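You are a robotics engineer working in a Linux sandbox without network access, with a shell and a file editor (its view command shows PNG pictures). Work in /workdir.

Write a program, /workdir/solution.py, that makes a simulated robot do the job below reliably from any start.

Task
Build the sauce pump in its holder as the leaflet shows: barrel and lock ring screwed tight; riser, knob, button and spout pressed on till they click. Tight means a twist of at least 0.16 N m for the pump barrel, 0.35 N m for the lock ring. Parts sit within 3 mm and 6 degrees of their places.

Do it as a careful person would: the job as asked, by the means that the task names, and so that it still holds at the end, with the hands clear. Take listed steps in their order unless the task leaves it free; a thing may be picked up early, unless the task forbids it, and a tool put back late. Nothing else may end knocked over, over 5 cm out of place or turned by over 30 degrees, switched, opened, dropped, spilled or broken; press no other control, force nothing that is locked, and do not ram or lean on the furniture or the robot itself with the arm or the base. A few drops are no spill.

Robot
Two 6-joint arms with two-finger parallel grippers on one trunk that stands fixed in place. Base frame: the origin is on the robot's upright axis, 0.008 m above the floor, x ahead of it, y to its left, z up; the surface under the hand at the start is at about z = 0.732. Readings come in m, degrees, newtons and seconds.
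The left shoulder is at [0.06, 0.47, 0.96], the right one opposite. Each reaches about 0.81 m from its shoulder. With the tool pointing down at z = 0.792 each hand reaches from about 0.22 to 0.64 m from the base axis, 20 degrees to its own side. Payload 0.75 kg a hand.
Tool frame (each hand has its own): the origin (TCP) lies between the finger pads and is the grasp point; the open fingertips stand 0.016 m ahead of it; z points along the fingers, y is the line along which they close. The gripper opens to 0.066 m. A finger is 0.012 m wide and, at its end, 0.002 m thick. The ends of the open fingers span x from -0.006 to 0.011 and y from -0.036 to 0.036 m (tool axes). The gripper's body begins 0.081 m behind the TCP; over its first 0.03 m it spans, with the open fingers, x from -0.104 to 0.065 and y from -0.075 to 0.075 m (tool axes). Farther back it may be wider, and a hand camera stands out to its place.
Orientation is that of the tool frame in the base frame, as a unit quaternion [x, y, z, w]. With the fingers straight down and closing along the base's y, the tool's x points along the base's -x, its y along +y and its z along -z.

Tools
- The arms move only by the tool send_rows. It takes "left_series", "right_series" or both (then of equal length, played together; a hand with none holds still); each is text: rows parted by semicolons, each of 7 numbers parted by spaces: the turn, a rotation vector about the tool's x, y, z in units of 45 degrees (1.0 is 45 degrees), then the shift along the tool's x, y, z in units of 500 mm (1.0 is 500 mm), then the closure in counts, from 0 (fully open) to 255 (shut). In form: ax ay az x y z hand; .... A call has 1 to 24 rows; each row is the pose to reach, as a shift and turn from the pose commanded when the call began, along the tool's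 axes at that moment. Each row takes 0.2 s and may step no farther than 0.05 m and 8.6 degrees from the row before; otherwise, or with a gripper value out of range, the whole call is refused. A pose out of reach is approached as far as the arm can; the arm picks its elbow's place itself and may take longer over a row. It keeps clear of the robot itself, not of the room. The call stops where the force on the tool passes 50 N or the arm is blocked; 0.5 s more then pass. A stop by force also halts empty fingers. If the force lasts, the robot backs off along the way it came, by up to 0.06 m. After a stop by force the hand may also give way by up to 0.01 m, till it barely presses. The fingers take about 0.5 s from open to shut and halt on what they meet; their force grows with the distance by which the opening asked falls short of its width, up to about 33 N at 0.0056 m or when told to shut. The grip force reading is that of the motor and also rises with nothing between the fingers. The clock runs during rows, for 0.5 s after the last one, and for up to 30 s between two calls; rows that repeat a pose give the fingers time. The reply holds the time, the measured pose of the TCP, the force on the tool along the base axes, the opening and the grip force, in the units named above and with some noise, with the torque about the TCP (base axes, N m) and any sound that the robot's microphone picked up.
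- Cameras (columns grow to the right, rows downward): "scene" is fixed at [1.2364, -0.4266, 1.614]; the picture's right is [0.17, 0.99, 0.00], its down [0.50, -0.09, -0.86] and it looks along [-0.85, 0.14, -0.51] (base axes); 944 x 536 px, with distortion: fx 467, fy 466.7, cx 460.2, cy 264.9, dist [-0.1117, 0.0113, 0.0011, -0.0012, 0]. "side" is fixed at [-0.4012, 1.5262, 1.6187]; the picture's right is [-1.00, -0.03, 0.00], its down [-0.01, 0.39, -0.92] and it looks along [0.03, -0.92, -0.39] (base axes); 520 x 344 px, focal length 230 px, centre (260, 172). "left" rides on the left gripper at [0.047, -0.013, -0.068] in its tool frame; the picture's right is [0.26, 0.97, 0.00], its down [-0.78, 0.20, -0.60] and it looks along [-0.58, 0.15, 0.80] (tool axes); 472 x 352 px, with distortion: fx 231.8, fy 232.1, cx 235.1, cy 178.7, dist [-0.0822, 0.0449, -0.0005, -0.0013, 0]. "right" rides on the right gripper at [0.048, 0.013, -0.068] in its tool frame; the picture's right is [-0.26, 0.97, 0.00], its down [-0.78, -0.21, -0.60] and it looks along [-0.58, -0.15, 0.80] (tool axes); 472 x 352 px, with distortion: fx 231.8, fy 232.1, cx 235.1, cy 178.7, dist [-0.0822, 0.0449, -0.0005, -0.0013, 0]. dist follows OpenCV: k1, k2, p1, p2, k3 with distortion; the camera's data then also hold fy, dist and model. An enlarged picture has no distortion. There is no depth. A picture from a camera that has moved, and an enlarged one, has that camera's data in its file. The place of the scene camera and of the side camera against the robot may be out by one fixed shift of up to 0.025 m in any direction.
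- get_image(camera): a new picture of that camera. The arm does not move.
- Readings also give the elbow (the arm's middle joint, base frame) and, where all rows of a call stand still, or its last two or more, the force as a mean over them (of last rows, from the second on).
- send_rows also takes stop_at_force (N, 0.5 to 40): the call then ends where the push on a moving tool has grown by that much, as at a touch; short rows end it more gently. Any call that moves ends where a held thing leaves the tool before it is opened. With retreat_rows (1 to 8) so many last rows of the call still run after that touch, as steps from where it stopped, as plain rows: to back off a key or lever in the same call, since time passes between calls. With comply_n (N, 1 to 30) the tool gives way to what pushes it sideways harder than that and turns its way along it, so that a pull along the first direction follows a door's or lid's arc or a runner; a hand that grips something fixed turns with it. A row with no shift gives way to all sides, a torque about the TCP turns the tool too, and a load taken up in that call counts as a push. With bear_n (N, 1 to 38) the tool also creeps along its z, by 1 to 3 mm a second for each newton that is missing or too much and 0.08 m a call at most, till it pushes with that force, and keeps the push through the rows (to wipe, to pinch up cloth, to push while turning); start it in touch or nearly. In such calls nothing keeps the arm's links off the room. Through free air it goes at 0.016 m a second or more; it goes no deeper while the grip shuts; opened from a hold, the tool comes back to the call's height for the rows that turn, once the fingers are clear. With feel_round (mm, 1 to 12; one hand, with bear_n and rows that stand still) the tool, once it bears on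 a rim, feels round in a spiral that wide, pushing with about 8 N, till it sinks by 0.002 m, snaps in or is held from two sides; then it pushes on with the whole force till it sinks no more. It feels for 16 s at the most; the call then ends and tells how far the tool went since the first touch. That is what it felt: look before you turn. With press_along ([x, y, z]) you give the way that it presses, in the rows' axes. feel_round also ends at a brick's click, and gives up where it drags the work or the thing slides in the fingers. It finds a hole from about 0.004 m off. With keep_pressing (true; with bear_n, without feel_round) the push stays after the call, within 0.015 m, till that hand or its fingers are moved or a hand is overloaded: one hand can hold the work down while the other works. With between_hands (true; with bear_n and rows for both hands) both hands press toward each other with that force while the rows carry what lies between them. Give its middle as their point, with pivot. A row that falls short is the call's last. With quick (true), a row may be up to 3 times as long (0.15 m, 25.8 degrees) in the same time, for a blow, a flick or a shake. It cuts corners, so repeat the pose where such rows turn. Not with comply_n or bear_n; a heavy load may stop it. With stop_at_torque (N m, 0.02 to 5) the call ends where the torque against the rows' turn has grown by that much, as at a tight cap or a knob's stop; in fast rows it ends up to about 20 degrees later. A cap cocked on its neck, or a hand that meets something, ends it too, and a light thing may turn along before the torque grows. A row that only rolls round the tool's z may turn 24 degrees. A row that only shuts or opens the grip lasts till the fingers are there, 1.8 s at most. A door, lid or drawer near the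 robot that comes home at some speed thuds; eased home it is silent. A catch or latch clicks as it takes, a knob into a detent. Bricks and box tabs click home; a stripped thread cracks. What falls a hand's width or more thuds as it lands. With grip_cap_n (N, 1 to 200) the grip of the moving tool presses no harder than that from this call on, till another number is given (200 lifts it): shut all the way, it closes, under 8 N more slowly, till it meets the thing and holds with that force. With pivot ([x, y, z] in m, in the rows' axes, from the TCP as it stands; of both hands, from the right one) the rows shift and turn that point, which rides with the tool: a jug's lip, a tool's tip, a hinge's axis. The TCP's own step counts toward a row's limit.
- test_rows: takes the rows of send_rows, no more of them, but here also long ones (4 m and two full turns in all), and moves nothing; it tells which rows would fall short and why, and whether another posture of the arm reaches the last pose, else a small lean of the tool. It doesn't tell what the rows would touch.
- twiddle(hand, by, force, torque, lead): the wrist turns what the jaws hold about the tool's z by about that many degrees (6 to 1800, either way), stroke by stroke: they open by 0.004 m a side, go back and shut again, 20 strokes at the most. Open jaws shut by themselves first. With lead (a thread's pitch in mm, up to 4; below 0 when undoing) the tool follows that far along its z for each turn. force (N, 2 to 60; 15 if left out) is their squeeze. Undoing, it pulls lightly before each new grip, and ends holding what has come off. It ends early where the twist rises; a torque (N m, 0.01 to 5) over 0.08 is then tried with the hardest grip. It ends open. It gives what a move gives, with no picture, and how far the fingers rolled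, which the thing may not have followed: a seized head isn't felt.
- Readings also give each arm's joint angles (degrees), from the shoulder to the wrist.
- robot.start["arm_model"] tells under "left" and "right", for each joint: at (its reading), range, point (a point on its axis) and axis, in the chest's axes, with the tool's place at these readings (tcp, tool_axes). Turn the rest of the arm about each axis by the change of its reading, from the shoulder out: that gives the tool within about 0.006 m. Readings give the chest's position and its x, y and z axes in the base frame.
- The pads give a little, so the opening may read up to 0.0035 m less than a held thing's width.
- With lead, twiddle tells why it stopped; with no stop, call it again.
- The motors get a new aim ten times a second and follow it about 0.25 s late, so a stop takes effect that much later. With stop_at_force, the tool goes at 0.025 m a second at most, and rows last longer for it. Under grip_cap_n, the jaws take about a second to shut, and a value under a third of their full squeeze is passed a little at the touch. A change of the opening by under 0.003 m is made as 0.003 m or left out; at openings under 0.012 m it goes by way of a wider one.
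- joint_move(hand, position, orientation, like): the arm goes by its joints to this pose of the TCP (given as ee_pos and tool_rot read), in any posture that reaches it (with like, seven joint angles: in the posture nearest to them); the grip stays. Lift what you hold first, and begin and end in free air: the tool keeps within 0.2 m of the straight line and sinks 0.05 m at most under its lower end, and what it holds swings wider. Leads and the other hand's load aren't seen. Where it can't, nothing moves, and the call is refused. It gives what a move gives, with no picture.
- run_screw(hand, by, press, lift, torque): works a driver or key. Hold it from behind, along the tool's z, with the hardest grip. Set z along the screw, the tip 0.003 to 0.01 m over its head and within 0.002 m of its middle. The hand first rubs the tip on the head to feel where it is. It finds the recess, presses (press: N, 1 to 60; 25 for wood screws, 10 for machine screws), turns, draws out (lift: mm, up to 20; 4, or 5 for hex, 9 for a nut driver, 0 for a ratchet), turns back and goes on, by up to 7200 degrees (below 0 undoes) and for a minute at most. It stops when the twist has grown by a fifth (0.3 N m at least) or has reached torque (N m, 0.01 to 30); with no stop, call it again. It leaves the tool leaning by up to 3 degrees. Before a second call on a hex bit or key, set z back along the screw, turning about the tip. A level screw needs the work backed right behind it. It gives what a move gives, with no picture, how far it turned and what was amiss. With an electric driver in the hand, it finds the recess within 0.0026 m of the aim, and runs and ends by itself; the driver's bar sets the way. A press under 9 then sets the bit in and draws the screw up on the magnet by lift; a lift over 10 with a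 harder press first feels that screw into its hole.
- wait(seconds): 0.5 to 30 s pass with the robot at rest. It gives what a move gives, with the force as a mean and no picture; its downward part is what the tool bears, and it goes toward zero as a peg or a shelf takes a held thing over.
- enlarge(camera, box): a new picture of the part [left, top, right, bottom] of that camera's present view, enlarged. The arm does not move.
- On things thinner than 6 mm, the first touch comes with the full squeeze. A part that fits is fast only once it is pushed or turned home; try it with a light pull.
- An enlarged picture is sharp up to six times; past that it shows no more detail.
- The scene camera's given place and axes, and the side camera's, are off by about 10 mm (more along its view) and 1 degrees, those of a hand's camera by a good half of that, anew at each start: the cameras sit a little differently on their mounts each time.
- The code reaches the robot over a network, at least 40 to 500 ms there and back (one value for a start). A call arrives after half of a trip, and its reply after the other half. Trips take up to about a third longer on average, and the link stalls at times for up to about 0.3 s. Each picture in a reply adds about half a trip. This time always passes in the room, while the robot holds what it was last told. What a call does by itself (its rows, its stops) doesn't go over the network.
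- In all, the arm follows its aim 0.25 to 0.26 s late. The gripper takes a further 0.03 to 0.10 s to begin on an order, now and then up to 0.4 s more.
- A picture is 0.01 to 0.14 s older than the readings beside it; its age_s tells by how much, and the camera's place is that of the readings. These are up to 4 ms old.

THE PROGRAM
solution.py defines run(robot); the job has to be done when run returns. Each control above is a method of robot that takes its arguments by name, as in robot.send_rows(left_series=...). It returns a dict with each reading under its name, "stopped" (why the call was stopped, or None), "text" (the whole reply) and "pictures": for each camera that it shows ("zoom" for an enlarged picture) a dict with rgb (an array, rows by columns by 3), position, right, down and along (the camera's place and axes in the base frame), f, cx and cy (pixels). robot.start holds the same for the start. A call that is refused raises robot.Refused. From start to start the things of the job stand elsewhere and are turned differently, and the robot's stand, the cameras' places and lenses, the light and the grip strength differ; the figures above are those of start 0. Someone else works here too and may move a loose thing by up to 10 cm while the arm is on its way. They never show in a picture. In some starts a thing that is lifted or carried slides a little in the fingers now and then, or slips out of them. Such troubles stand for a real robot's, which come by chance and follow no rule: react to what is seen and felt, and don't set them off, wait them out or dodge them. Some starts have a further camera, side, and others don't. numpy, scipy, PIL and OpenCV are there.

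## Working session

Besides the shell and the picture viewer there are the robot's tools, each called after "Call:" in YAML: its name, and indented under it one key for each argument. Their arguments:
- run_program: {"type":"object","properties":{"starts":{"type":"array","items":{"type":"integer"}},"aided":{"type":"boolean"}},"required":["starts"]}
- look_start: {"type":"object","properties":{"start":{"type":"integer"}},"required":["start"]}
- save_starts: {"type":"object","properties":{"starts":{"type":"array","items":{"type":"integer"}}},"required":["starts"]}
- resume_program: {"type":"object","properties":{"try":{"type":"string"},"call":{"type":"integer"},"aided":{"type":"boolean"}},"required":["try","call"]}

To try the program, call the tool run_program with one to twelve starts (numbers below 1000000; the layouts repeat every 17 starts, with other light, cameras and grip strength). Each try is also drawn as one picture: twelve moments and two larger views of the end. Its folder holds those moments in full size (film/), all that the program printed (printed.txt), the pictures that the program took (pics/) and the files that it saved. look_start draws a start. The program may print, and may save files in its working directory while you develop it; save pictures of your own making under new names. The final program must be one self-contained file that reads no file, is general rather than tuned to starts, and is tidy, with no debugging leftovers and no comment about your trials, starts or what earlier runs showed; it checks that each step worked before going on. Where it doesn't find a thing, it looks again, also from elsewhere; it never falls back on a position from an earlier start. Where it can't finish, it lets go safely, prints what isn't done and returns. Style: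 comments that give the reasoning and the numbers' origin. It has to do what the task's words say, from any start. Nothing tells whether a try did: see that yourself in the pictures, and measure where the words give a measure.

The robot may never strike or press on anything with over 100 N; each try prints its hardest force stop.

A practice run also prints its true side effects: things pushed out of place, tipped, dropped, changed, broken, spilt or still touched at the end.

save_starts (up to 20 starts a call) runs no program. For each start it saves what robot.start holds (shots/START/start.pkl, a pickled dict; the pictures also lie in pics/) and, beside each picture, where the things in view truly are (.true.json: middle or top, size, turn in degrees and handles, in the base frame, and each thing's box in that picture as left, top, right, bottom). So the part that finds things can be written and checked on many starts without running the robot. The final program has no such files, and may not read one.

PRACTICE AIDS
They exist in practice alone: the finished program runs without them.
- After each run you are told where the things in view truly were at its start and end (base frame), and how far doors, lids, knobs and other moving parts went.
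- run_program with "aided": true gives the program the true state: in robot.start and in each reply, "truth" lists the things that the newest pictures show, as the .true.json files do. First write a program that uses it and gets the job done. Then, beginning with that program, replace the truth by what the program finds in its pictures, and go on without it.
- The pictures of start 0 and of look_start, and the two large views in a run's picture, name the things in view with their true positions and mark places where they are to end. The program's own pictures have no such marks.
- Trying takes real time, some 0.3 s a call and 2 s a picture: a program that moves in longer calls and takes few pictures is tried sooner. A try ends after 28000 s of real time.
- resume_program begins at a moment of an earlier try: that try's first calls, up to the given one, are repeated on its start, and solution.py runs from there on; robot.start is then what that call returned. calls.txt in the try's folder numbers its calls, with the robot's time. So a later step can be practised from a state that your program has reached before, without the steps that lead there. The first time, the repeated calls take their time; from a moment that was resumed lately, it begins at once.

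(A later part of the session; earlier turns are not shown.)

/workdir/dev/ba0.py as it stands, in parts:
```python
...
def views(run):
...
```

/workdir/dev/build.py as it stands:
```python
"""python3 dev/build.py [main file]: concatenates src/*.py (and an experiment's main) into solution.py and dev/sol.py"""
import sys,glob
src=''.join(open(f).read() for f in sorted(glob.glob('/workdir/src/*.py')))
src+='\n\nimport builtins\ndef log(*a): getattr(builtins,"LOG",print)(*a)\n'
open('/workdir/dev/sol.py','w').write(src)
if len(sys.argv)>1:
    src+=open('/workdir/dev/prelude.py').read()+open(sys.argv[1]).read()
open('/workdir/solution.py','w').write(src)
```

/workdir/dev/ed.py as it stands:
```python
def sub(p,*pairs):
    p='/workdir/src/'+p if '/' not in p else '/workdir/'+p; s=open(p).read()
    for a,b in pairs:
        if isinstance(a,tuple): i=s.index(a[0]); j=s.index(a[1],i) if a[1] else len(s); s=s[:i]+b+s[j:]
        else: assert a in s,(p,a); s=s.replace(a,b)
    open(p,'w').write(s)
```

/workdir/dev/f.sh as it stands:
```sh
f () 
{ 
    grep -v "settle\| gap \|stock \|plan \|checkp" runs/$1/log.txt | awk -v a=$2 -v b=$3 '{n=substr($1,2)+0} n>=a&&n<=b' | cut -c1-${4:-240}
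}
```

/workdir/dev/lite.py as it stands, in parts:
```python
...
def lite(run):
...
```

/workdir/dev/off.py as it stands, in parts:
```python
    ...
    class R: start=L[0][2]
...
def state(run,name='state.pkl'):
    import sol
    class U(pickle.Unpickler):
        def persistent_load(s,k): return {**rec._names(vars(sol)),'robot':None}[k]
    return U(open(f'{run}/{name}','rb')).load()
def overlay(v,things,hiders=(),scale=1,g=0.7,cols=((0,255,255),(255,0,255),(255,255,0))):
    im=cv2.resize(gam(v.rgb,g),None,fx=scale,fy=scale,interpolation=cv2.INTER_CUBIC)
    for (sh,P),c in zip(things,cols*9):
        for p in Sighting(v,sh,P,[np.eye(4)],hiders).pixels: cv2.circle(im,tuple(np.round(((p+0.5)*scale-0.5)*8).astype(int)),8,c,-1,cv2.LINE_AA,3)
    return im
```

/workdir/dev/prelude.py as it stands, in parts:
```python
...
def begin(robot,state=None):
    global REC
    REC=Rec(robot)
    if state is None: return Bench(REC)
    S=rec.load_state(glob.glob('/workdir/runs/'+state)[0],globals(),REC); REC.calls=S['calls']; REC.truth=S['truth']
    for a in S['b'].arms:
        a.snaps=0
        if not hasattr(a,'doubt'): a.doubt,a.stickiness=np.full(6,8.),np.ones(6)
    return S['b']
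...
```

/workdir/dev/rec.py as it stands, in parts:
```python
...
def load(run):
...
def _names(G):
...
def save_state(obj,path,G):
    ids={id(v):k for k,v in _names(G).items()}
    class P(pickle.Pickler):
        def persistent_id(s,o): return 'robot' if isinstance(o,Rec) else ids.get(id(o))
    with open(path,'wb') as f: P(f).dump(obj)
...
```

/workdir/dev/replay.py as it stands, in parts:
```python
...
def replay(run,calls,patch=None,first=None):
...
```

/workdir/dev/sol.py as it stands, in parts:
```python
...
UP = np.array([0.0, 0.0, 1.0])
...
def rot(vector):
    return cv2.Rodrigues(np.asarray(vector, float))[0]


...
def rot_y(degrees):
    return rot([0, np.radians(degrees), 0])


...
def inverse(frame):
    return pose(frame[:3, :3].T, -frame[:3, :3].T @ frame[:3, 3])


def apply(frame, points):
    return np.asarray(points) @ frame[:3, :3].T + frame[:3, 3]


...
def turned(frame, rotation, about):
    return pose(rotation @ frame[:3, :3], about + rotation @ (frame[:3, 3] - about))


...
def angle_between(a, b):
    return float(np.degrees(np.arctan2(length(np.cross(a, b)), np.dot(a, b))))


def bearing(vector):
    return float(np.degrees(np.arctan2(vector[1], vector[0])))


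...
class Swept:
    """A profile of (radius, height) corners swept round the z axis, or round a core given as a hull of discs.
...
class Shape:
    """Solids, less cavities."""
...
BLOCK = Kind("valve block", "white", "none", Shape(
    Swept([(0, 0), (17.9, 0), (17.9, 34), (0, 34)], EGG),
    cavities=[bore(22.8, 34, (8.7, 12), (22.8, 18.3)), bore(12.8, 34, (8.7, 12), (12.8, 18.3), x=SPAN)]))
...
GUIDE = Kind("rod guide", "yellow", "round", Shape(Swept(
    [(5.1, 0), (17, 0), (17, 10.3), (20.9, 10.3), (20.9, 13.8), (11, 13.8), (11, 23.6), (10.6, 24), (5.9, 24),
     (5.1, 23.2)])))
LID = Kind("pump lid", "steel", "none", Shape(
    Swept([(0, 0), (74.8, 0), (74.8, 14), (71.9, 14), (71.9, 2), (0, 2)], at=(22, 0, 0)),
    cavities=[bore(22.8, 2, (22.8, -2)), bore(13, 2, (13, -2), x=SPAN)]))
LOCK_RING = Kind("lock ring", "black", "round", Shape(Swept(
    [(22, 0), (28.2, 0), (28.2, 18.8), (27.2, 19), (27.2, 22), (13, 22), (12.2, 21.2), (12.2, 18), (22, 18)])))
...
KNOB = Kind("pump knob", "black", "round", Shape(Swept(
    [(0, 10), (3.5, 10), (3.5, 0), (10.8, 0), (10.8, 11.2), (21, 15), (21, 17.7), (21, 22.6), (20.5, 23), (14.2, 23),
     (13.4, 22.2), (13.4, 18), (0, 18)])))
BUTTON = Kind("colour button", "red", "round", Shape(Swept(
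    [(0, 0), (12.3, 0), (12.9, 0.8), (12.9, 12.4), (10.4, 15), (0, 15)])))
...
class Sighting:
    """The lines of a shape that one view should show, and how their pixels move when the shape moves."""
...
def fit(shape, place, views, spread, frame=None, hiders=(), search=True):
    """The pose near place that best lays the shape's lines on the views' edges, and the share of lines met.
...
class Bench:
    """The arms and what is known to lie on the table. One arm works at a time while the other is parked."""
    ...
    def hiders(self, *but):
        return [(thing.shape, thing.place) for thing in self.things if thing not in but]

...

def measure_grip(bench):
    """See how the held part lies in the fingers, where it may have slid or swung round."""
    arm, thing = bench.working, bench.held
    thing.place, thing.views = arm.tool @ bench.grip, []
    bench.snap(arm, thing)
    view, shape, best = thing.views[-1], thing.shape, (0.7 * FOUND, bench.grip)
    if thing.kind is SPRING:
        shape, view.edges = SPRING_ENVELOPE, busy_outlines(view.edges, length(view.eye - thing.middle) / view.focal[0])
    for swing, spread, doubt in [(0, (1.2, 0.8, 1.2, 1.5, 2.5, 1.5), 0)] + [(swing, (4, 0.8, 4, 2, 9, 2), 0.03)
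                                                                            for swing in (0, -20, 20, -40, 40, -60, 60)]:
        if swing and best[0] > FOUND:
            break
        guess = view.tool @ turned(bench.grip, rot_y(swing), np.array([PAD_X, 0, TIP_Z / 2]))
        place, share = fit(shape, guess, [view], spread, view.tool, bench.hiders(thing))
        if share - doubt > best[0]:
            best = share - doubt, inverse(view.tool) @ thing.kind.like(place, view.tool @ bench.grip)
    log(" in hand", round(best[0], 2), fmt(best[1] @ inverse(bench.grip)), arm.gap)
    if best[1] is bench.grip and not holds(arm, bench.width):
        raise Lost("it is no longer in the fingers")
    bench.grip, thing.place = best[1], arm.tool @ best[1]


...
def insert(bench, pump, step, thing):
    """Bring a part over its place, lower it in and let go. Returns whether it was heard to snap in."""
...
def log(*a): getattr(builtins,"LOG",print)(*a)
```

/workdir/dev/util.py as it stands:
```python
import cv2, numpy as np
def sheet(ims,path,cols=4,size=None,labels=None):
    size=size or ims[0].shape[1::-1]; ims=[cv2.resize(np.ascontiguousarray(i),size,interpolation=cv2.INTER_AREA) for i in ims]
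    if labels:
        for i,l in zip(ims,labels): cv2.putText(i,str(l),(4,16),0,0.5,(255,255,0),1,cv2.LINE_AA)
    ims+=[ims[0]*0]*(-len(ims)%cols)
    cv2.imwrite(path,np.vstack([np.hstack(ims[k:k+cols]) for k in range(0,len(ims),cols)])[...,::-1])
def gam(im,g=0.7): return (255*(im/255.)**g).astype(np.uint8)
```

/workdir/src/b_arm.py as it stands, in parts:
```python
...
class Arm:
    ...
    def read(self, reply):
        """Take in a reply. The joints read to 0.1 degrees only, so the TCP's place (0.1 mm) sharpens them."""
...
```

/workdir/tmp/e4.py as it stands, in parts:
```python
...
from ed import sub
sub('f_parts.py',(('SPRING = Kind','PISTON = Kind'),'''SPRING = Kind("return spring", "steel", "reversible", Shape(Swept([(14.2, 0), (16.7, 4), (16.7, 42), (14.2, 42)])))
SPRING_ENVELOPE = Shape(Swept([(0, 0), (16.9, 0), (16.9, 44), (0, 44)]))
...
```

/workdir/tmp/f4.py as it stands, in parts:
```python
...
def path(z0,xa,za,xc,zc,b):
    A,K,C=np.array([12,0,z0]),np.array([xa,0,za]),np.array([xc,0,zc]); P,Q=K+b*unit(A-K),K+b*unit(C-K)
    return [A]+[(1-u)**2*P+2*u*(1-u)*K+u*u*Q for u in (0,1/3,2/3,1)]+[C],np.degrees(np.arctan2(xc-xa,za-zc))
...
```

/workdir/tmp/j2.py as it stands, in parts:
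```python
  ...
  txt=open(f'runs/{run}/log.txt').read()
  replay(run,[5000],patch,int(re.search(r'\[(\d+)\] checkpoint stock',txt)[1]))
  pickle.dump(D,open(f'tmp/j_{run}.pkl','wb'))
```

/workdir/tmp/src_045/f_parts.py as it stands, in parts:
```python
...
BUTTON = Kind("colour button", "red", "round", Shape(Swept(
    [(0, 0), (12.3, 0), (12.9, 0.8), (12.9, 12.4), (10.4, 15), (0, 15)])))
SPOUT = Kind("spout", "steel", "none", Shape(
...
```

```bash
cd /workdir && cat src/l_plan.py
```

```text
# ---------------------------------------------------------------- planning holds
# A part may have to change hands, or to be stood up, on its way to the pump. It is then put down on a free spot of
# the table and taken anew. The cheapest chain of such holds is found by a search.

PAD_X, TIP_Z = 2.5 * MM, 16 * MM  # the middle of a pad's width, and the fingertips, in tool axes
OPENING = 12 * MM  # how much wider than a part the fingers go round it
GRAZE = -1.5 * MM  # as a last resort the fingers may brush a neighbour by this much
STOPOVER = 3  # the cost of putting a part down on its way; a hand that leans by 35 degrees costs 1
SPINS = range(0, 360, 15)


class Pinch:
    """Where the fingers take a part: a point between them, its width there and how far the tips reach beyond it.

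    They close across the z of axes, at any of the spins about it.
    """

    def __init__(self, point, width, bite, cost=0.0, spins=SPINS, axes=np.eye(3)):
        self.frame, self.width, self.bite = pose(axes, np.array(point) * MM), width * MM, bite * MM
        self.cost, self.spins = cost, spins


PINCHES = {
    BLOCK: [Pinch((0, 0, 26), 55.8, 9, 0, (0, 180)), Pinch((0, 0, 17), 55.8, 9, 1, (0, 180))],
    BALL: [Pinch((0, 0, 8), 16, 6), Pinch((0, 0, 8), 16, 3.5, 1.5)],
    BARREL: [Pinch((0, 0, 81), 53.4, 10), Pinch((0, 0, 46), 43, 10, 0.3), Pinch((0, 0, 46), 43, 5, 1.5)],
    RISER: [Pinch((0, 0, 101), 17.8, 7.5), Pinch((0, 0, 52), 23.8, 9, 0.3), Pinch((0, 0, 52), 23.8, 4, 1.3)],
    SPRING: [Pinch((0, 0, 37), 34, 8), Pinch((0, 0, 22), 34, 8, 1)],
    PISTON: [Pinch((0, 0, 86), 9, 12), Pinch((0, 0, 45), 9, 5, 1)],
    GUIDE: [Pinch((0, 0, 20), 22, 5), Pinch((0, 0, 21), 22, 4, 0.3), Pinch((0, 0, 21.5), 22, 3, 0.7),
            Pinch((0, 0, 12), 41.8, 6, 1.5)],
    LID: [Pinch((22 + 73.3 * np.cos(a), 73.3 * np.sin(a), 10), 2.9, 6.5, 0, (np.degrees(a) + 90, np.degrees(a) - 90))
          for a in np.radians(SPINS)],
    LOCK_RING: [Pinch((0, 0, 11), 56.4, 6), Pinch((0, 0, 11), 56.4, 1, 2), Pinch((0, 0, 11), 56.4, -4, 6)],
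    RING: [Pinch((0, 0, 6), 24, 4), Pinch((0, 0, 7.5), 24, 3, 0.7)],
    KNOB: [Pinch((0, 0, 19), 42, 9)],
    BUTTON: [Pinch((0, 0, 10.5), 25.8, 4), Pinch((0, 0, 11.5), 25.8, 2.5, 0.7)],
    SPOUT: [Pinch((0, 0, 19), 26.8, 9), Pinch((0, 0, 9), 26.8, 4.5, 0.7),
            Pinch((29, 0, 26.9), 8.8, 5, 1.5, range(0, 360, 20), rot_y(90))]}


@cache
def symmetries(kind, step):
    """Turns that leave a part as it is, so many degrees apart."""
    pitches = range(-60, 61, 10) if kind.symmetry == "ball" else [0]
    return np.array([turned(np.eye(4), rot_z(spin) @ rot_y(pitch), kind.shape.middle)
                     for spin in range(0, 360, 360 if kind.symmetry == "none" else step) for pitch in pitches])


@cache
def grips(kind):
    """Poses of the tool in a part's frame, less those that symmetry gives, each with its width and cost."""
    found = []
    for pinch in PINCHES[kind]:
        for spin in pinch.spins if kind.symmetry == "none" else [0]:
            for pitch in range(0, 360, {"ball": 360, "none": 10}.get(kind.symmetry, 5)):
                tool = pinch.frame @ tool_pose((0, 0, 0), spin, pitch) @ pose(position=[-PAD_X, 0, pinch.bite - TIP_Z])
                points = apply(inverse(tool), kind.shape.skin)
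                shut, body = hand_clearance(points, pinch.width)
                wide = hand_clearance(points, min(pinch.width + OPENING, FULL_GAP))[0]
                if shut > -0.6 * MM and wide > 0.5 * MM and body > 10 * MM:
                    found.append((tool, pinch.width, pinch.cost))
    return [np.array(column) for column in zip(*found)]


class Stop:
    """A pose that a part is taken or let go in, coming down from lift above, and the stop that it then settles in."""

    def __init__(self, place, cost=0.0, lift=0.025, opening=OPENING, rest=None):
        self.place, self.cost, self.lift, self.opening, self.rest = place, cost, lift, opening, rest or self


# An arm's tool on a part at a stop. grip is the number of the entry of grips().
Hold = namedtuple("Hold", "cost stop arm grip tool width gap")


def holds_at(bench, kind, stop, tools, widths, arms, step=SPINS.step):
    """The holds that the arms reach on a part there. Upright hands with level fingers cost the least."""
    tools = stop.place @ symmetries(kind, step)[:, None] @ tools
    numbers = np.broadcast_to(np.arange(len(widths)), tools.shape[:2])
    lean, skew = np.degrees(np.arccos(-tools[..., 2, 2].clip(-1, 1))), np.degrees(np.arcsin(tools[..., 2, 1].clip(-1, 1)))
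    keep = (lean < 66) & (np.abs(skew) < 50)
    tools, numbers, cost = tools[keep], numbers[keep], (lean[keep] / 35) ** 2 + np.abs(skew[keep] / 12) ** 1.5
    gaps = np.minimum(widths + stop.opening, FULL_GAP)
    tips = (tools[:, 2, :3] @ finger_corners(0).T).min(-1) - np.abs(tools[:, 2, 1]) * gaps[numbers] / 2
    body = (tools[:, 2, :3] @ HAND_BODY.points.T).min(-1) - 8 * MM
    room = np.minimum(tips, body) + tools[:, 2, 3] - min(bench.table, apply(stop.place, kind.shape.points)[:, 2].min())
    # A part held far from its centre of mass swings round between the pads.
    lever = np.cross(apply(stop.place, kind.bulk.centre) - tools[:, :3, 3] - 8 * MM * tools[:, :3, 2], tools[:, :3, 1])[:, 2]
    cost += stop.cost + 3 * ramp(room, 1.5 * MM, -2 * MM) ** 2 + (lever / (28 * MM)) ** 2
    tools, numbers, cost = (column[room > -2 * MM] for column in (tools, numbers, cost))
    lifted = tools.copy()
    lifted[:, 2, 3] += stop.lift
    found = []
    for arm in arms:
        q, fine = arm.solve(np.array([tools, lifted, drawn_back(tools, 0.04)]))
        total = cost + strain(q).max(0) + 6 * ramp(burden(q[0], kind.bulk.mass), HEAVY - 0.05, HEAVY + 0.15) ** 2
        found += [Hold(total[k], stop, arm, numbers[k], tools[k], widths[numbers[k]], gaps[numbers[k]])
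                  for k in np.nonzero(fine.all(0))[0]]
    return found


def picks(bench, thing):
    """The holds on a part where it lies. In a tight spot the fingers may open less widely."""
    return [hold for stop in (Stop(thing.place), Stop(thing.place, 1.5, opening=OPENING / 2))
            for hold in holds_at(bench, thing.kind, stop, *grips(thing.kind)[:2], bench.arms, 5)]


def puts(bench, stop):
    """The holds that bring the held part to a stop."""
    return holds_at(bench, bench.held.kind, stop, inverse(bench.grip)[None], np.array([bench.width]), [bench.working])


def elbow_room(points, tool, width, wide):
    """The least distance of these points from the hand, shut there and open on its way in and out."""
    local, room = apply(inverse(tool), points), 1
    local = local[(local[:, 2] < 0.03) & np.all(np.abs(local[:, :2]) < np.where(local[:, 2:] < -0.05, 0.14, 0.07), axis=1)]
    for shift, gap in ((0, wide), (0, width), (0.015 * UP, wide), (0.04 * UP, wide), (-0.03 * tool[2, :3], width)):
        if room < GRAZE or not len(local):
            break
        fingers, body = hand_clearance(local + shift, gap)
        room = min(room, fingers, body - 8 * MM)
    return room


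def crowding(points, hold):
    """A cost for things near a hold."""
    room = elbow_room(points, hold.tool, hold.width, hold.gap)
    return 2 * ramp(room, 8 * MM, 0) ** 2 + 12 * ramp(room, 0.3 * MM, GRAZE) if room > GRAZE else np.inf


def free_stops(bench, thing):
    """Stops on free spots of the table, well within reach and away from the holder."""
    cell, stops = 5 * MM, []
    spots = np.stack(np.meshgrid(np.arange(0.18, 0.72, cell), np.arange(-0.52, 0.52, cell)), -1)
    room = cKDTree(np.vstack([bench.obstacles(thing)[:, :2], *bench.shunned])).query(spots)[0]
    # The pump's lid will overhang the holder, and bar the way to what lies behind it.
    beside = spots - next(other for other in bench.things if other.kind is HOLDER).middle[:2]
    room = np.min([room, bench.margin(spots) - 0.01, np.hypot(beside[..., 0].clip(max=0), beside[..., 1]) - 0.11], axis=0)
    # One spot in each strip of the table, so that each arm has some, and some serve both.
    strips = np.digitize(spots[..., 1], [-0.22, -0.1, 0, 0.1, 0.22])
    handy = np.all(np.abs(spots - [0.445, 0]) < [0.175, 0.42], axis=-1)
    for rest in thing.kind.rests:
        plain = thing.kind.symmetry != "none" and abs(rest[2, 2]) > 0.99
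        leanings, turns = thing.kind.leanings(rest), [pose(rot_z(yaw)) for yaw in range(0, 360, 45)]
        if plain:
            leanings, turns = [turn @ leaning for leaning in leanings[:1] for turn in turns], turns[:1]
        opening = 2 * OPENING if plain and thing.kind in (BARREL, RISER) else OPENING  # so as not to catch the collar
        for turn in turns:
            footprint = cv2.convexHull((apply(turn @ rest, thing.shape.points)[:, :2] / cell + 20.5).astype(np.int32))
            spare = cv2.erode(room, cv2.fillConvexPoly(np.zeros((41, 41), np.uint8), footprint, 1))
            merit = np.where(handy & (spare > 15 * MM), np.minimum(spare, 0.06) - np.abs(spots - [0.38, 0]) @ [0.1, 0.05], -1)
            for strip in np.unique(strips[merit > -1]):
                k = np.unravel_index(np.where(strips == strip, merit, -1).argmax(), merit.shape)
                # What lies on its side may roll.
                cost = STOPOVER + 2 * ramp(spare[k], 0.06, 0) + 1.5 * (rest[2, 2] < 0.99)
                spot = shifted(turn, [*spots[k], bench.table])
                settled = Stop(spot @ rest, cost, opening=opening)
                stops += [settled] + [Stop(spot @ leaning, cost + 1, rest=settled) for leaning in leanings]
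    return stops


def cheapest_chain(bench, thing, goal, stopovers, aside):
    """An A* search from the part as it is to the goal; with aside, by way of a stopover. Returns cost and first hold.

    Nodes are stops, and pairs of an arm and a grip. Holds are tested for crowding only once they are the cheapest.
    """
    kind, points = thing.kind, bench.obstacles(thing)
    tools, widths, costs = grips(kind)
    queue, order, links, done = [], itertools.count(), {}, set()
    for stop in [goal, *stopovers]:
        for hold in holds_at(bench, kind, stop, tools, widths, bench.arms):
            links.setdefault(stop, []).append(hold)
            for early in (False,) if stop is goal else (False, True):
                links.setdefault((hold.arm, hold.grip, early), []).append(hold)
    last_leg = min([hold.cost for hold in links.get(goal, ())], default=0)

    @cache
    def near(x, y):
        return points[np.linalg.norm(points[:, :2] - [x, y], axis=1) < 0.18 + 2 * (points[:, 2] - bench.table)]

    def offer(cost, node, first, untested):
        if node not in done and cost < np.inf:
            heappush(queue, (cost + last_leg * (node is not goal), next(order), cost, node, first, untested))

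    if bench.held:
        for stop in stopovers if aside else [goal, *stopovers]:
            for hold in puts(bench, stop):
                offer(hold.cost, stop.rest, hold, hold)
    else:
        for hold in picks(bench, thing):
            offer(hold.cost + costs[hold.grip], (hold.arm, hold.grip, aside), hold, hold)
    while queue:
        cost, node, first, untested = heappop(queue)[2:]
        if node in done:
            continue
        if untested:
            offer(cost + crowding(near(*untested.tool[:2, 3].round(1)), untested), node, first, None)
        elif node is goal:
            return cost, first
        else:
            done.add(node)
            for hold in links.get(node, ()):
                if node is hold.stop:
                    offer(cost + hold.cost - node.cost + costs[hold.grip], (hold.arm, hold.grip, False), first, hold)
                else:
                    offer(cost + hold.cost, hold.stop.rest, first, hold)
    return np.inf, None


def next_hold(bench, thing, goal, aside):
    """Where to take a part next, or to put it if it is held, on its way to the goal."""
    cost, first = cheapest_chain(bench, thing, goal, [], aside)
    if cost > STOPOVER + 1.5:
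        last_resort = [Stop(bench.origin, 5 * STOPOVER, opening=OPENING / 2)] if bench.held else []
        cost, first = cheapest_chain(bench, thing, goal, free_stops(bench, thing) + last_resort, aside)
    log("plan", thing.kind.name, round(cost, 1))
    if first is None:
        raise Barred(f"the hands find no way to bring the {thing.kind.name} there")
    return first
```

```bash
cd /workdir && export OMP_NUM_THREADS=1 && python3 - <<'E'
import sys; sys.path.insert(0,'dev')
from ed import sub
sub('dev/prelude.py',("        a.snaps=0\n","        a.snaps=0; a.__dict__.setdefault('gain',np.ones(6))\n"))
sub('dev/off.py',("    return U(open(f'{run}/{name}','rb')).load()\n","    S=U(open(f'{run}/{name}','rb')).load()\n    for a in S['b'].arms: a.__dict__.setdefault('gain',np.ones(6))\n    return S\n"))
E
python3 dev/build.py; cat dev/lite.py; cat > tmp/y1.py <<'E'
import sys,re; sys.path.insert(0,'/workdir/dev')
from off import *
from lite import lite
np.set_printoptions(precision=1,suppress=True)
for p in sorted(glob.glob('runs/04[45]*')):
    if not os.path.exists(p+'/s8.pkl'): continue
    S=state(p,'s8.pkl'); b=S['b']; L=lite(os.path.basename(p)); c7=state(p,'s4.pkl')['calls']
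    T={}
    for n,k,r in L[c7:S['calls']+1]:
        for x in r.get('truth') or []: T[x['name']]=x
    d=np.array(T['riser pipe']['centre'])-T['pump barrel']['centre']
    rel=re.findall(r'release (.*)',open(p+'/log.txt').read().split('STEP 8 ')[1].split('STEP 9 ')[0])
    print(p[5:], 'model',round(bearing(b.pump.place[:3,0]),1),'holder',round(bearing(b.pump.holder.place[:3,0]),1),'true',round(bearing(d),1),T['valve block']['yaw'],'lid',rel[-1].split('],')[1][:12],T['pump lid']['yaw'],T['pump lid']['tilt'])
E
python3 tmp/y1.py
```

```text
"""logs without pictures, cached"""
import pickle,os
def lite(run):
    p=f'/workdir/runs/{run}/'; 
    if os.path.exists(p+'lite.pkl'): return pickle.load(open(p+'lite.pkl','rb'))
    out=[]
    with open(p+'log.pkl','rb') as f:
        while True:
            try: n,kw,r=pickle.load(f)
            except Exception: break
            r.pop('pictures',None); out.append((n,kw,r))
    pickle.dump(out,open(p+'lite.pkl','wb')); return out
def pics(run,calls):
    import cv2; out={}
    with open(f'/workdir/runs/{run}/log.pkl','rb') as f:
        for i in range(max(calls)+1):
            n,kw,r=pickle.load(f)
            if i in calls and r.get('pictures'): p=list(r['pictures'].values())[0]; p['rgb']=cv2.imdecode(p['rgb'],cv2.IMREAD_COLOR); out[i]=p
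    return out
044_start44 model -89.7 holder -88.8 true -90.0 -90.0 lid  -90.0, 1, [ -90.0 0
044_start45 model -86.2 holder -86.5 true -87.4 -87.0 lid  -88.0, 2, [ -88.0 0
044_start46 model -96.1 holder -94.9 true -96.1 -96.0 lid  -97.0, 3, [ -97.0 0
044_start47 model -95.1 holder -94.8 true -94.3 -95.0 lid  -95.0, 3, [ -95.0 0
044_start48 model -90.9 holder -89.4 true -90.0 -90.0 lid  -88.0, 3, [ -90.0 0
044_start53 model -91.3 holder -90.6 true -91.7 -91.0 lid  -91.0, 2, [ -91.0 0
044_start55 model -87.9 holder -86.4 true -88.3 -88.0 lid  -88.0, 3, [ -88.0 0
045_start49 model -92.9 holder -91.9 true -93.5 -93.0 lid  -94.0, 6, [ -94.0 0
045_start50 model -91.8 holder -91.0 true -90.9 -91.0 lid  -92.0, 5, [ -89.0 0
045_start52 model -92.6 holder -92.0 true -92.6 -92.0 lid  -92.0, 3, [ -92.0 0
045_start54 model -84.9 holder -83.3 true -83.9 -84.0 lid  -84.0, 1, [ -84.0 0
045_start57 model -85.8 holder -85.1 true -83.9 -84.0 lid  -86.0, 2, [ -86.0 0
045_start58 model -95.5 holder -94.8 true -96.1 -96.0 lid  -96.0, 3, [ -96.0 0
045_start59 model -88.2 holder -87.8 true -88.3 -88.0 lid  -89.0, 1, [ -89.0 0
045_start60 model -91.4 holder -89.8 true -90.0 -90.0 lid  -92.0, 4, [ -92.0 4
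045_start73 model -90.1 holder -89.6 true -90.0 -90.0 lid  -90.0, 5, [ -90.0 5
```

```bash
cd /workdir && grep -h "END" runs/045_*/log.txt; sed -n 1,80p dev/rec.py; df -h /workdir | tail -1; cat tmp/sp3.py
```

```text
[1026] END all cpu 181 sim 2490.0
[1051] END all cpu 164 sim 2197.3
[589] END 5 cpu 162 sim 1316.5
[953] END all cpu 160 sim 2020.0
[803] END all cpu 162 sim 1864.4
[901] END all cpu 151 sim 2089.1
[795] END all cpu 158 sim 1676.6
[974] END all cpu 151 sim 2278.5
[747] END all cpu 142 sim 1547.9
[1045] END 14 cpu 172 sim 2397.0
"""Development only: a robot wrapper that logs every call and reply."""
import pickle, numpy as np, cv2
class Rec:
    def __init__(s, robot):
        s._r=robot; s.start=robot.start; s.Refused=robot.Refused
        s._f=open('log.pkl','wb'); s.calls=-1; s.truth=[]; s.now=0; s._put('start',{},robot.start)
    def _put(s,name,kw,r):
        r=dict(r); s.calls+=1; s.now=r.get('time_s',s.now)
        new=r.get('truth') or []
        s.latest=new or getattr(s,'latest',[])
        for x in new:
            same=[t for t in s.truth if t['name']==x['name'] and not any(t is n for n in new)]
            near=[t for t in same if np.linalg.norm(np.array(t['centre'])-x['centre'])<.006]
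            drop=near if x['name'] in('valve ball','portion ring') else same
            s.truth=[t for t in s.truth if not any(t is d for d in drop)]+[x]
        if r.get('pictures'):
            r['pictures']={c:{**p,'rgb':cv2.imencode('.png',p['rgb'])[1]} for c,p in r['pictures'].items()}
        pickle.dump((name,kw,r),s._f); s._f.flush()
    def note(s,tag,**kw):
        pickle.dump(('note',dict(tag=tag,**kw),{}),s._f); s._f.flush()
    def __getattr__(s,name):
        def f(**kw):
            r=getattr(s._r,name)(**kw); s._put(name,kw,r); return r
        return f
def load(run):
    import glob
    p=run if '/' in str(run) else glob.glob(f'/workdir/runs/{int(run):03d}_*')[0]
    out=[]
    with open(p+'/log.pkl','rb') as f:
        while True:
            try: n,kw,r=pickle.load(f)
            except Exception: break
            for c,pic in (r.get('pictures') or {}).items(): pic['rgb']=cv2.imdecode(pic['rgb'],cv2.IMREAD_COLOR)
            out.append((n,kw,r))
    return out

def _names(G):
    out={}
    def add(k,v):
        if isinstance(v,type) and v.__module__==G['Arm'].__module__ or type(v).__name__ in('Shape','Kind'): out.setdefault(k,v)
    for k,v in G.items():
        add(k,v)
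        if isinstance(v,dict) and k.isupper():
            for kk,vv in v.items(): add(f'{k}/{kk}',vv)
    return out
def save_state(obj,path,G):
    ids={id(v):k for k,v in _names(G).items()}
    class P(pickle.Pickler):
        def persistent_id(s,o): return 'robot' if isinstance(o,Rec) else ids.get(id(o))
    with open(path,'wb') as f: P(f).dump(obj)
def load_state(path,G,robot=None):
    names={**_names(G),'robot':robot}
    class U(pickle.Unpickler):
        def persistent_load(s,k): return names[k]
    return U(open(path,'rb')).load()
/dev/vda        252G   11G   71G  13% /
import sys,re,glob,os; sys.path.insert(0,'dev')
from off import *
V=pickle.load(open('tmp/spv.pkl','rb')); V=[V[k] for k in (0,2,3,4,5)]
np.set_printoptions(suppress=True,precision=1)
def helix(n=7,e=.75,pe=3.4,R=15.2,r=1.6,H=45,hand=1):
    t=np.linspace(0,n,int(n*24)+1); z=np.interp(t,[0,e,n-e,n],[r,r+e*pe,H-r-e*pe,H-r])
    return Shape(Wire(np.c_[R*np.cos(2*np.pi*t),hand*R*np.sin(2*np.pi*t),z],r))
def P(yaw,sh,roll,d=(0,0,0)): R=rot_z(yaw)@rot_y(90)@rot_z(roll); return pose(R,np.array([.5094,.2803,.7496])+np.array(d)*MM-R@sh.middle)
best=(0,)
for kw in (dict(),dict(hand=-1),dict(n=6.5),dict(n=7.5),dict(n=7,e=.5,pe=1),dict(n=7,e=1),dict(n=7,e=.75,pe=1)):
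    E=helix(**kw); t=time.time()
    r=[fit(E,P(131,E,ro),V[:2],(1.5,1.5,1.5,2,2,10),P(131,E,ro)@pose(position=E.middle)) for ro in range(0,360,30)]; print(kw,[round(s,2) for _,s in r],round(time.time()-t,1))
    q,s=max(r,key=lambda e:e[1]); best=max(best,(s,E,q),key=lambda e:e[0])
_,E,B=best; ims=[]
for v in V:
    q,s=fit(E,B,[v],(1,1,1,1,1,1)); print(round(s,2)); ims.append(overlay(v,[(E,q)]))
sheet(ims,'tmp/a.png',3,(472,352),['']*6)
def busy2(field,pixel,c,o,h):
    disc=lambda w:cv2.getStructuringElement(cv2.MORPH_ELLIPSE,(int(w/pixel)|1,)*2)
    s=np.hypot(field[...,0],field[...,1]); b=cv2.morphologyEx(cv2.GaussianBlur(s/(s+h),(0,0),1),cv2.MORPH_CLOSE,disc(c*MM))
    return edge_field(np.dstack([256*cv2.morphologyEx(b,cv2.MORPH_OPEN,disc(o*MM))**2]*3),1.5 if h==.5 else 3)
raw=[v.edges for v in V]; E=SPRING_ENVELOPE
for c,o,h in((3,4,.5),(5,4,.5),(8,6,.5),(5,6,.3),(8,8,.3)):
    for v,e in zip(V,raw): v.edges=busy2(e,length(v.eye-[.509,.276,.746])/v.focal[0],c,o,h)
    print(c,o,h,[round(fit(E,P(135,E,0,(2,-2,0)),[v],(3,3,1,1,1,4))[1],2) for v in V],[round(fit(E,P(40,E,0),[v],(3,3,1,1,1,4))[1],2) for v in V])
```

```bash
cd /workdir && export OMP_NUM_THREADS=1 && cat > dev/collect.py <<'E'
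"""dev/collect.py RUN: replays and saves each Bench.measure / measure_grip situation to fits.pkl"""
import sys,copy; sys.path.insert(0,'/workdir/dev')
from replay import *
run=sys.argv[1]; out=[]; GG={}
def lean(v): v=copy.copy(v); v.__dict__.pop('edges',None); v.arm=None; return v
def patch(G,R):
    GG['G']=G; m0,g0=G['Bench'].measure,G['measure_grip']
    def measure(b,t,spread,count=2):
        before=t.place; s=m0(b,t,spread,count)
        out.append(dict(where=sys._getframe(1).f_code.co_name,call=R.calls,kind=t.kind,before=before,after=t.place,views=[lean(v) for v in t.views[-count:]],spread=spread,hiders=b.hiders(t),share=s,truth=R.latest,table=b.table)); return s
    def grip(b):
        before=b.grip; t=b.held
        try: g0(b)
        finally: out.append(dict(where='grip',call=R.calls,kind=t.kind,before=before,after=b.grip,views=[lean(t.views[-1])],hiders=b.hiders(t),truth=R.latest,table=b.table))
    G['Bench'].measure,G['measure_grip']=measure,grip
first=int(re.search(r'\[(\d+)\] checkpoint stock',open(f'/workdir/runs/{run}/log.txt').read())[1])
replay(run,[99999],patch,first)
rec.save_state(out,f'/workdir/runs/{run}/fits.pkl',GG['G']); print(run,len(out),out[-1]['call'])
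E
cat >> dev/off.py <<'E'
def fits(run):
    import sol
    class U(pickle.Unpickler):
        def persistent_load(s,k): return {**rec._names(vars(sol)),'robot':None}[k]
    return U(open(f'/workdir/runs/{run}/fits.pkl','rb')).load()
E
mkdir -p tmp/w && cd tmp/w && time (for s in 49 50 51 52 54 57 58 59 60 73; do echo 045_start$s; done | xargs -P2 -n1 python3 /workdir/dev/collect.py)
```

```text
valve ball: it does not come down to the table
riser pipe: it does not go in
045_start50 75 1031
colour button: it slipped out of the fingers
The colour button was pressed on firmly, but no click was heard.
spout: it slipped out of the fingers
045_start49 82 1012
return spring: it slipped out of the fingers
return spring: it is no longer there
045_start51 replay ended 587 Trouble('the return spring is nowhere to be seen')
045_start51 58 587
riser pipe: it does not go in
045_start52 72 952
spout: it is no longer there
045_start54 76 802
valve block: it is no longer there
045_start57 69 900
pump barrel: it does not go in
045_start59 78 972
valve ball: the hand does not get there
045_start58 69 793
The spout was pressed on firmly, but no click was heard.
045_start60 70 731
valve ball: the hand does not get there
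valve block: it is no longer there
spout: it does not go in
spout: it does not go in
spout: it does not go in
spout: it does not go in
spout: it does not go in
spout: it does not go in
spout: it does not go in
045_start73 replay ended 1031 Trouble('it does not go in')
045_start73 86 997
real	7m38.762s
user	14m19.219s
sys	0m5.724s
```

```bash
cd /workdir && export OMP_NUM_THREADS=1 && cat > tmp/fl.py <<'E'
import sys,re; sys.path.insert(0,'/workdir/dev')
from off import *
R={}
for p in sorted(glob.glob('runs/045*')):
    for e in fits(p[5:]):
        k=e['kind']
        if e['where'] in('take','confirm') and k in (BLOCK,GUIDE,LOCK_RING,KNOB,BUTTON,LID):
            P=e['after']; F=P@turned(np.eye(4),rot([np.pi,0,0]),k.shape.middle)
            s=fit(k.shape,F,e['views'],e['spread'],hiders=e['hiders'])[1]
            R.setdefault((k.name,e['where']),[]).append(f"{e['share']*100:.0f}/{s*100:.0f}")
for k in sorted(R): print(k,' '.join(R[k]))
E
time python3 tmp/fl.py
```

```text
('colour button', 'confirm') 60/65 76/51 81/62 80/48 76/65 75/54 79/63 79/59 80/63
('colour button', 'take') 81/65 65/64 75/58 81/66 83/47 78/64 74/57 81/66 76/49 81/60 76/58
('lock ring', 'confirm') 48/35 50/36 55/38 57/38 46/34 51/39 54/35 46/34 53/38
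('lock ring', 'take') 51/29 47/25 56/26 49/26 52/28 52/36 56/34 54/26 55/25 54/28 54/26
('pump knob', 'confirm') 65/19 67/13 68/19 58/23 60/15 65/22 68/22 64/31 67/18
('pump knob', 'take') 70/21 71/14 73/21 64/27 62/24 68/20 68/21 60/24 68/20 67/24 70/15
('pump lid', 'confirm') 58/53 63/61 62/60 58/65 56/55 58/57 64/66 49/57 51/68
('pump lid', 'take') 63/41 68/51 65/47 62/48 55/41 66/54 62/57 59/41 65/41
('rod guide', 'confirm') 65/41 54/41 66/40 58/36 55/39 67/40 64/36 58/37 63/45
('rod guide', 'take') 72/38 69/55 69/37 68/44 60/42 67/39 67/37 66/33 70/54
('valve block', 'confirm') 67/79 56/64 58/65 61/70 60/66 62/79 63/71 63/84 65/84 61/70
('valve block', 'take') 64/80 64/75 61/76 61/78 62/75 66/82 8/12 57/83 64/77 66/81 63/85 62/84 5/8 64/76
real	0m8.475s
user	0m8.345s
sys	0m0.297s
```

```bash
cd /workdir && export OMP_NUM_THREADS=1 && cat > tmp/fl2.py <<'E'
import sys,re; sys.path.insert(0,'/workdir/dev')
from off import *
ims=[];tt=[]
for e in fits('045_start49'):
    k=e['kind']
    if k is BUTTON and e['where']!='grip':
        P=e['after']; F=P@turned(np.eye(4),rot([np.pi,0,0]),k.shape.middle)
        F,s=fit(k.shape,F,e['views'],(2,2,2,2,2,2),hiders=e['hiders'])
        tr=[(x['tilt'],x['centre']) for x in e['truth'] if 'button' in x['name']]
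        print(e['where'],e['call'],e['share'],s,tr)
        if e['where']!='confirm':
          for v in e['views']:
            ims+=[gam(v.rgb,.7),overlay(v,[(k.shape,P)]),overlay(v,[(k.shape,F)])]; tt+=[e['where'],f"{e['share']:.2f}",f'{s:.2f}']
sheet(ims[:12],'tmp/a.png',3,(400,298),tt[:12])
E
python3 tmp/fl2.py
```

```text
take 832 0.8051925472751429 0.6688135936903186 [(0, [0.389, -0.372, 0.749])]
take 856 0.6465356412251905 0.6455480876513952 [(0, [0.389, -0.37, 0.779])]
confirm 883 0.5997384930101075 0.6430955713849953 [(180, [0.495, -0.019, 0.934])]
```

View /workdir/tmp/a.png

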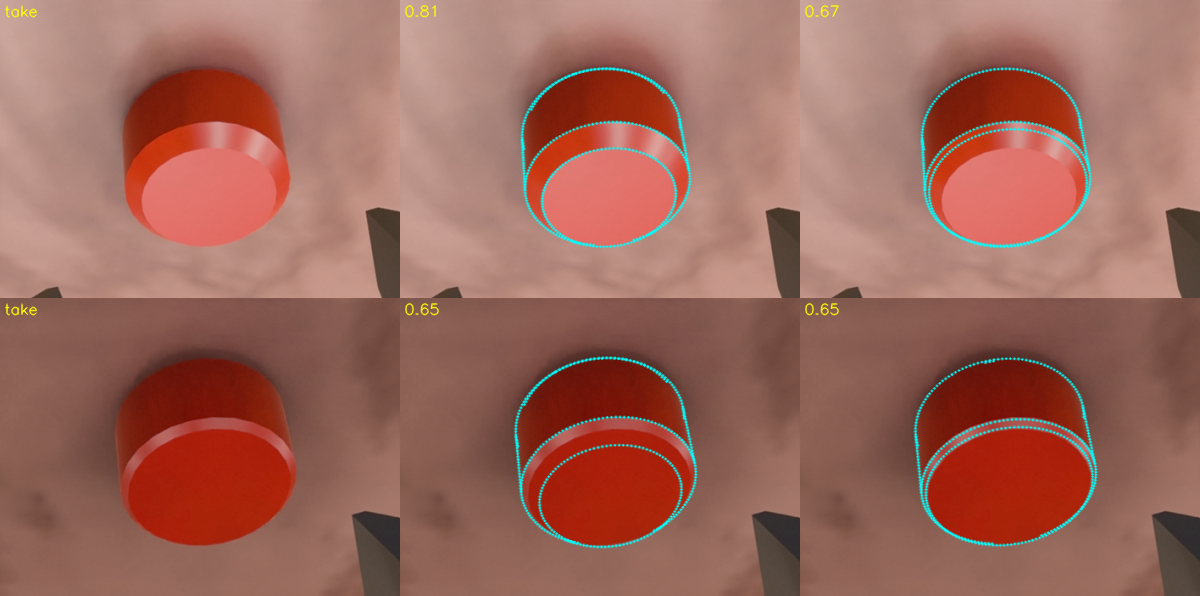

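```bash
cd /workdir && export OMP_NUM_THREADS=1 && cat > tmp/fl3.py <<'E'
import sys,re; sys.path.insert(0,'/workdir/dev')
from off import *
E=[(p[-2:],e) for p in sorted(glob.glob('runs/045*')) for e in fits(p[5:]) if e['kind'] is BUTTON and e['where']!='grip']
for a,b in((1,1),(1.2,1.2),(1.2,1.5),(1.5,1.5),(1,1.5)):
    S=Shape(Swept([(0, 0), (12.9-a, 0), (12.9, b), (12.9, 12.4), (10.4, 15), (0, 15)])); o=[]
    for r,e in E:
        P=e['after']; F=P@turned(np.eye(4),rot([np.pi,0,0]),S.middle)
        o.append('%s%s %.0f/%.0f'%(r,e['where'][0],*[100*fit(S,Q,e['views'],e['spread'],hiders=e['hiders'])[1] for Q in(P,F)]))
    print(a,b,' '.join(o))
E
python3 tmp/fl3.py; . dev/f.sh; f 045_start49 828 860 200
```

```text
1 1 49t 81/65 49t 65/82 49c 61/82 50t 79/58 50c 77/53 52t 81/65 52c 81/60 54t 83/54 54c 80/64 57t 81/61 57c 76/61 58t 77/56 58c 76/54 59t 81/64 59c 79/61 60t 77/50 60c 79/54 73t 81/51 73t 76/53 73c 79/52
1.2 1.2 49t 79/64 49t 64/79 49c 60/76 50t 78/57 50c 77/54 52t 79/63 52c 80/61 54t 83/56 54c 80/57 57t 80/60 57c 76/60 58t 76/56 58c 75/56 59t 80/63 59c 79/61 60t 78/53 60c 79/54 73t 82/52 73t 75/56 73c 80/55
1.2 1.5 49t 76/62 49t 63/73 49c 61/69 50t 72/54 50c 77/56 52t 76/63 52c 80/61 54t 84/51 54c 80/60 57t 78/60 57c 76/63 58t 69/53 58c 76/58 59t 75/61 59c 78/61 60t 77/54 60c 79/55 73t 81/52 73t 75/55 73c 80/54
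1.5 1.5 49t 78/60 49t 61/63 49c 61/62 50t 73/53 50c 77/55 52t 76/59 52c 80/61 54t 84/56 54c 80/59 57t 78/60 57c 76/59 58t 72/53 58c 76/58 59t 77/59 59c 78/61 60t 77/55 60c 79/55 73t 81/56 73t 75/57 73c 80/56
1 1.5 49t 77/63 49t 64/79 49c 61/74 50t 71/54 50c 77/55 52t 77/63 52c 80/61 54t 84/52 54c 80/55 57t 75/62 57c 76/63 58t 69/52 58c 76/57 59t 75/62 59c 78/59 60t 77/50 60c 79/51 73t 81/56 73t 75/54 73c 80/53
[830]  after 0.65 [ 0.08  0.79 -0.35] [ 0.19 -0.25  0.  ] [([0.496, -0.019, 0.92], 161.0, 0, [0.908, 0.931])]
[830] STEP 13 colour button
[830] hold right lean 24 [ 0.39 -0.37  0.77] pick [ 31.  24. 126. -45.  35. 121.]
[832]  hover 0.81 [0.9  0.31 0.55] [-0.24 -1.   -0.  ]
[836]  in hand 0.76 [0.03 0.74 0.34] [-0.27 -0.39  0.12] 0.0245
[836] hold right lean 25 [ 0.49 -0.02  0.95] goal [ 44.  42.  50.   6.  64. -14.]
[837] TROUBLE it slipped out of the fingers [([0.389, -0.37, 0.779], 69.0, 0, [0.772, 0.787])] heard: thud | stopped in row 18 (right hand): the held thing left the tool; the commanded pose is now the
[854] found [ 0.55 -0.2   0.75] [([0.389, -0.37, 0.779], 69.0, 0, [0.772, 0.787])]
[854] hold right lean 27 [ 0.55 -0.2   0.77] pick [  19.   59.   53.   28.   73. -107.]
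[856]  hover 0.65 [-1.26 -0.42 -0.58] [ 0.13 -1.27  0.  ]
[860]  in hand 0.59 [-0.41  0.62  0.67] [-0.24  0.73  0.12] 0.0243
[860] hold right lean 26 [ 0.49 -0.02  0.95] goal [45. 40. 54.  3. 61. -8.]
```

```bash
cd /workdir && export OMP_NUM_THREADS=1 && python3 - <<'E'
import sys; sys.path.insert(0,'dev')
from ed import sub
sub('f_parts.py',("(12.3, 0), (12.9, 0.8), (12.9, 12.4)","(11.9, 0), (12.9, 1), (12.9, 12.4)"))
E
python3 dev/build.py; cat > tmp/fl.py <<'E'
import sys,re; sys.path.insert(0,'/workdir/dev')
from off import *
R={}
def ev(k,P,e,spread=None):
    P,s=fit(k.shape,P,e['views'],spread or e['spread'],hiders=e['hiders']); n=sum(len(Sighting(v,k.shape,P,[np.eye(4)],e['hiders']).points) for v in e['views']); return (s-.2)*n,s,P
for p in sorted(glob.glob('runs/045*')):
    for e in fits(p[5:]):
        k=e['kind']
        if e['where'] in('take','confirm') and k in (BLOCK,GUIDE,LOCK_RING,BUTTON,LID):
            P=e['after']; F=P@turned(np.eye(4),rot([np.pi,0,0]),k.shape.middle)
            R.setdefault((k.name,e['where']),[]).append(f"{ev(k,P,e)[0]:.0f}/{ev(k,F,e)[0]:.0f}")
        if e['where']=='confirm' and k is LID:
            v=e['views'][0]; eye=apply(inverse(e['before']),v.eye)
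            print(p[-2:],'eye',(eye*1e3).round(),[ '%.0f %.2f %.1f'%(a,s,angle_between(Q[:3,2],UP)) for a,s,Q in [ev(k,e['before']@turned(np.eye(4),rot_y(t),np.array([-.024,0,0])),e) for t in(0,-5)]])
for k in sorted(R): print(k,' '.join(R[k]))
E
time python3 tmp/fl.py
```

```text
49 eye [ 33. -78. 138.] ['60 0.58 0.6', '51 0.52 2.3']
50 eye [ 41. -69. 124.] ['46 0.63 1.7', '50 0.64 2.9']
52 eye [ 33. -63. 118.] ['56 0.62 1.1', '55 0.61 1.6']
54 eye [-21. -85. 125.] ['76 0.58 0.7', '73 0.57 1.1']
57 eye [ 84. -80. 131.] ['61 0.56 0.7', '53 0.52 2.3']
58 eye [ 55. -62. 132.] ['43 0.58 0.8', '42 0.55 2.9']
59 eye [ 37. -77. 133.] ['53 0.64 0.1', '51 0.63 3.5']
60 eye [ 44. -94. 127.] ['63 0.49 4.2', '88 0.61 4.3']
73 eye [-19. -57. 132.] ['45 0.51 1.8', '52 0.54 5.0']
('colour button', 'confirm') 124/208 158/98 184/134 199/150 176/134 155/103 189/138 203/121 192/108
('colour button', 'take') 233/175 170/240 227/150 228/173 207/119 222/156 217/143 234/172 198/107 219/116 195/120
('lock ring', 'confirm') 149/58 152/59 183/70 189/65 143/57 154/78 173/58 133/57 167/67
('lock ring', 'take') 175/49 156/32 205/32 166/33 182/43 160/66 190/62 198/35 206/31 195/43 194/36
('pump lid', 'confirm') 60/24 48/16 56/18 73/43 60/28 44/15 54/22 61/39 44/29
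('pump lid', 'take') 77/19 69/19 78/19 95/34 73/21 62/20 62/23 102/27 77/16
('rod guide', 'confirm') 221/85 150/90 224/84 183/69 164/75 230/82 215/65 182/70 200/115
('rod guide', 'take') 307/80 239/143 286/76 267/113 222/103 280/84 278/76 269/62 280/166
('valve block', 'confirm') 144/89 132/72 150/80 134/76 159/79 126/75 158/81 165/76 107/53 158/83
('valve block', 'take') 178/104 155/101 153/100 161/100 151/100 183/107 -27/-6 102/52 169/100 182/105 163/78 105/53 -57/-22 172/99
real	0m14.716s
user	0m14.784s
sys	0m0.215s
```

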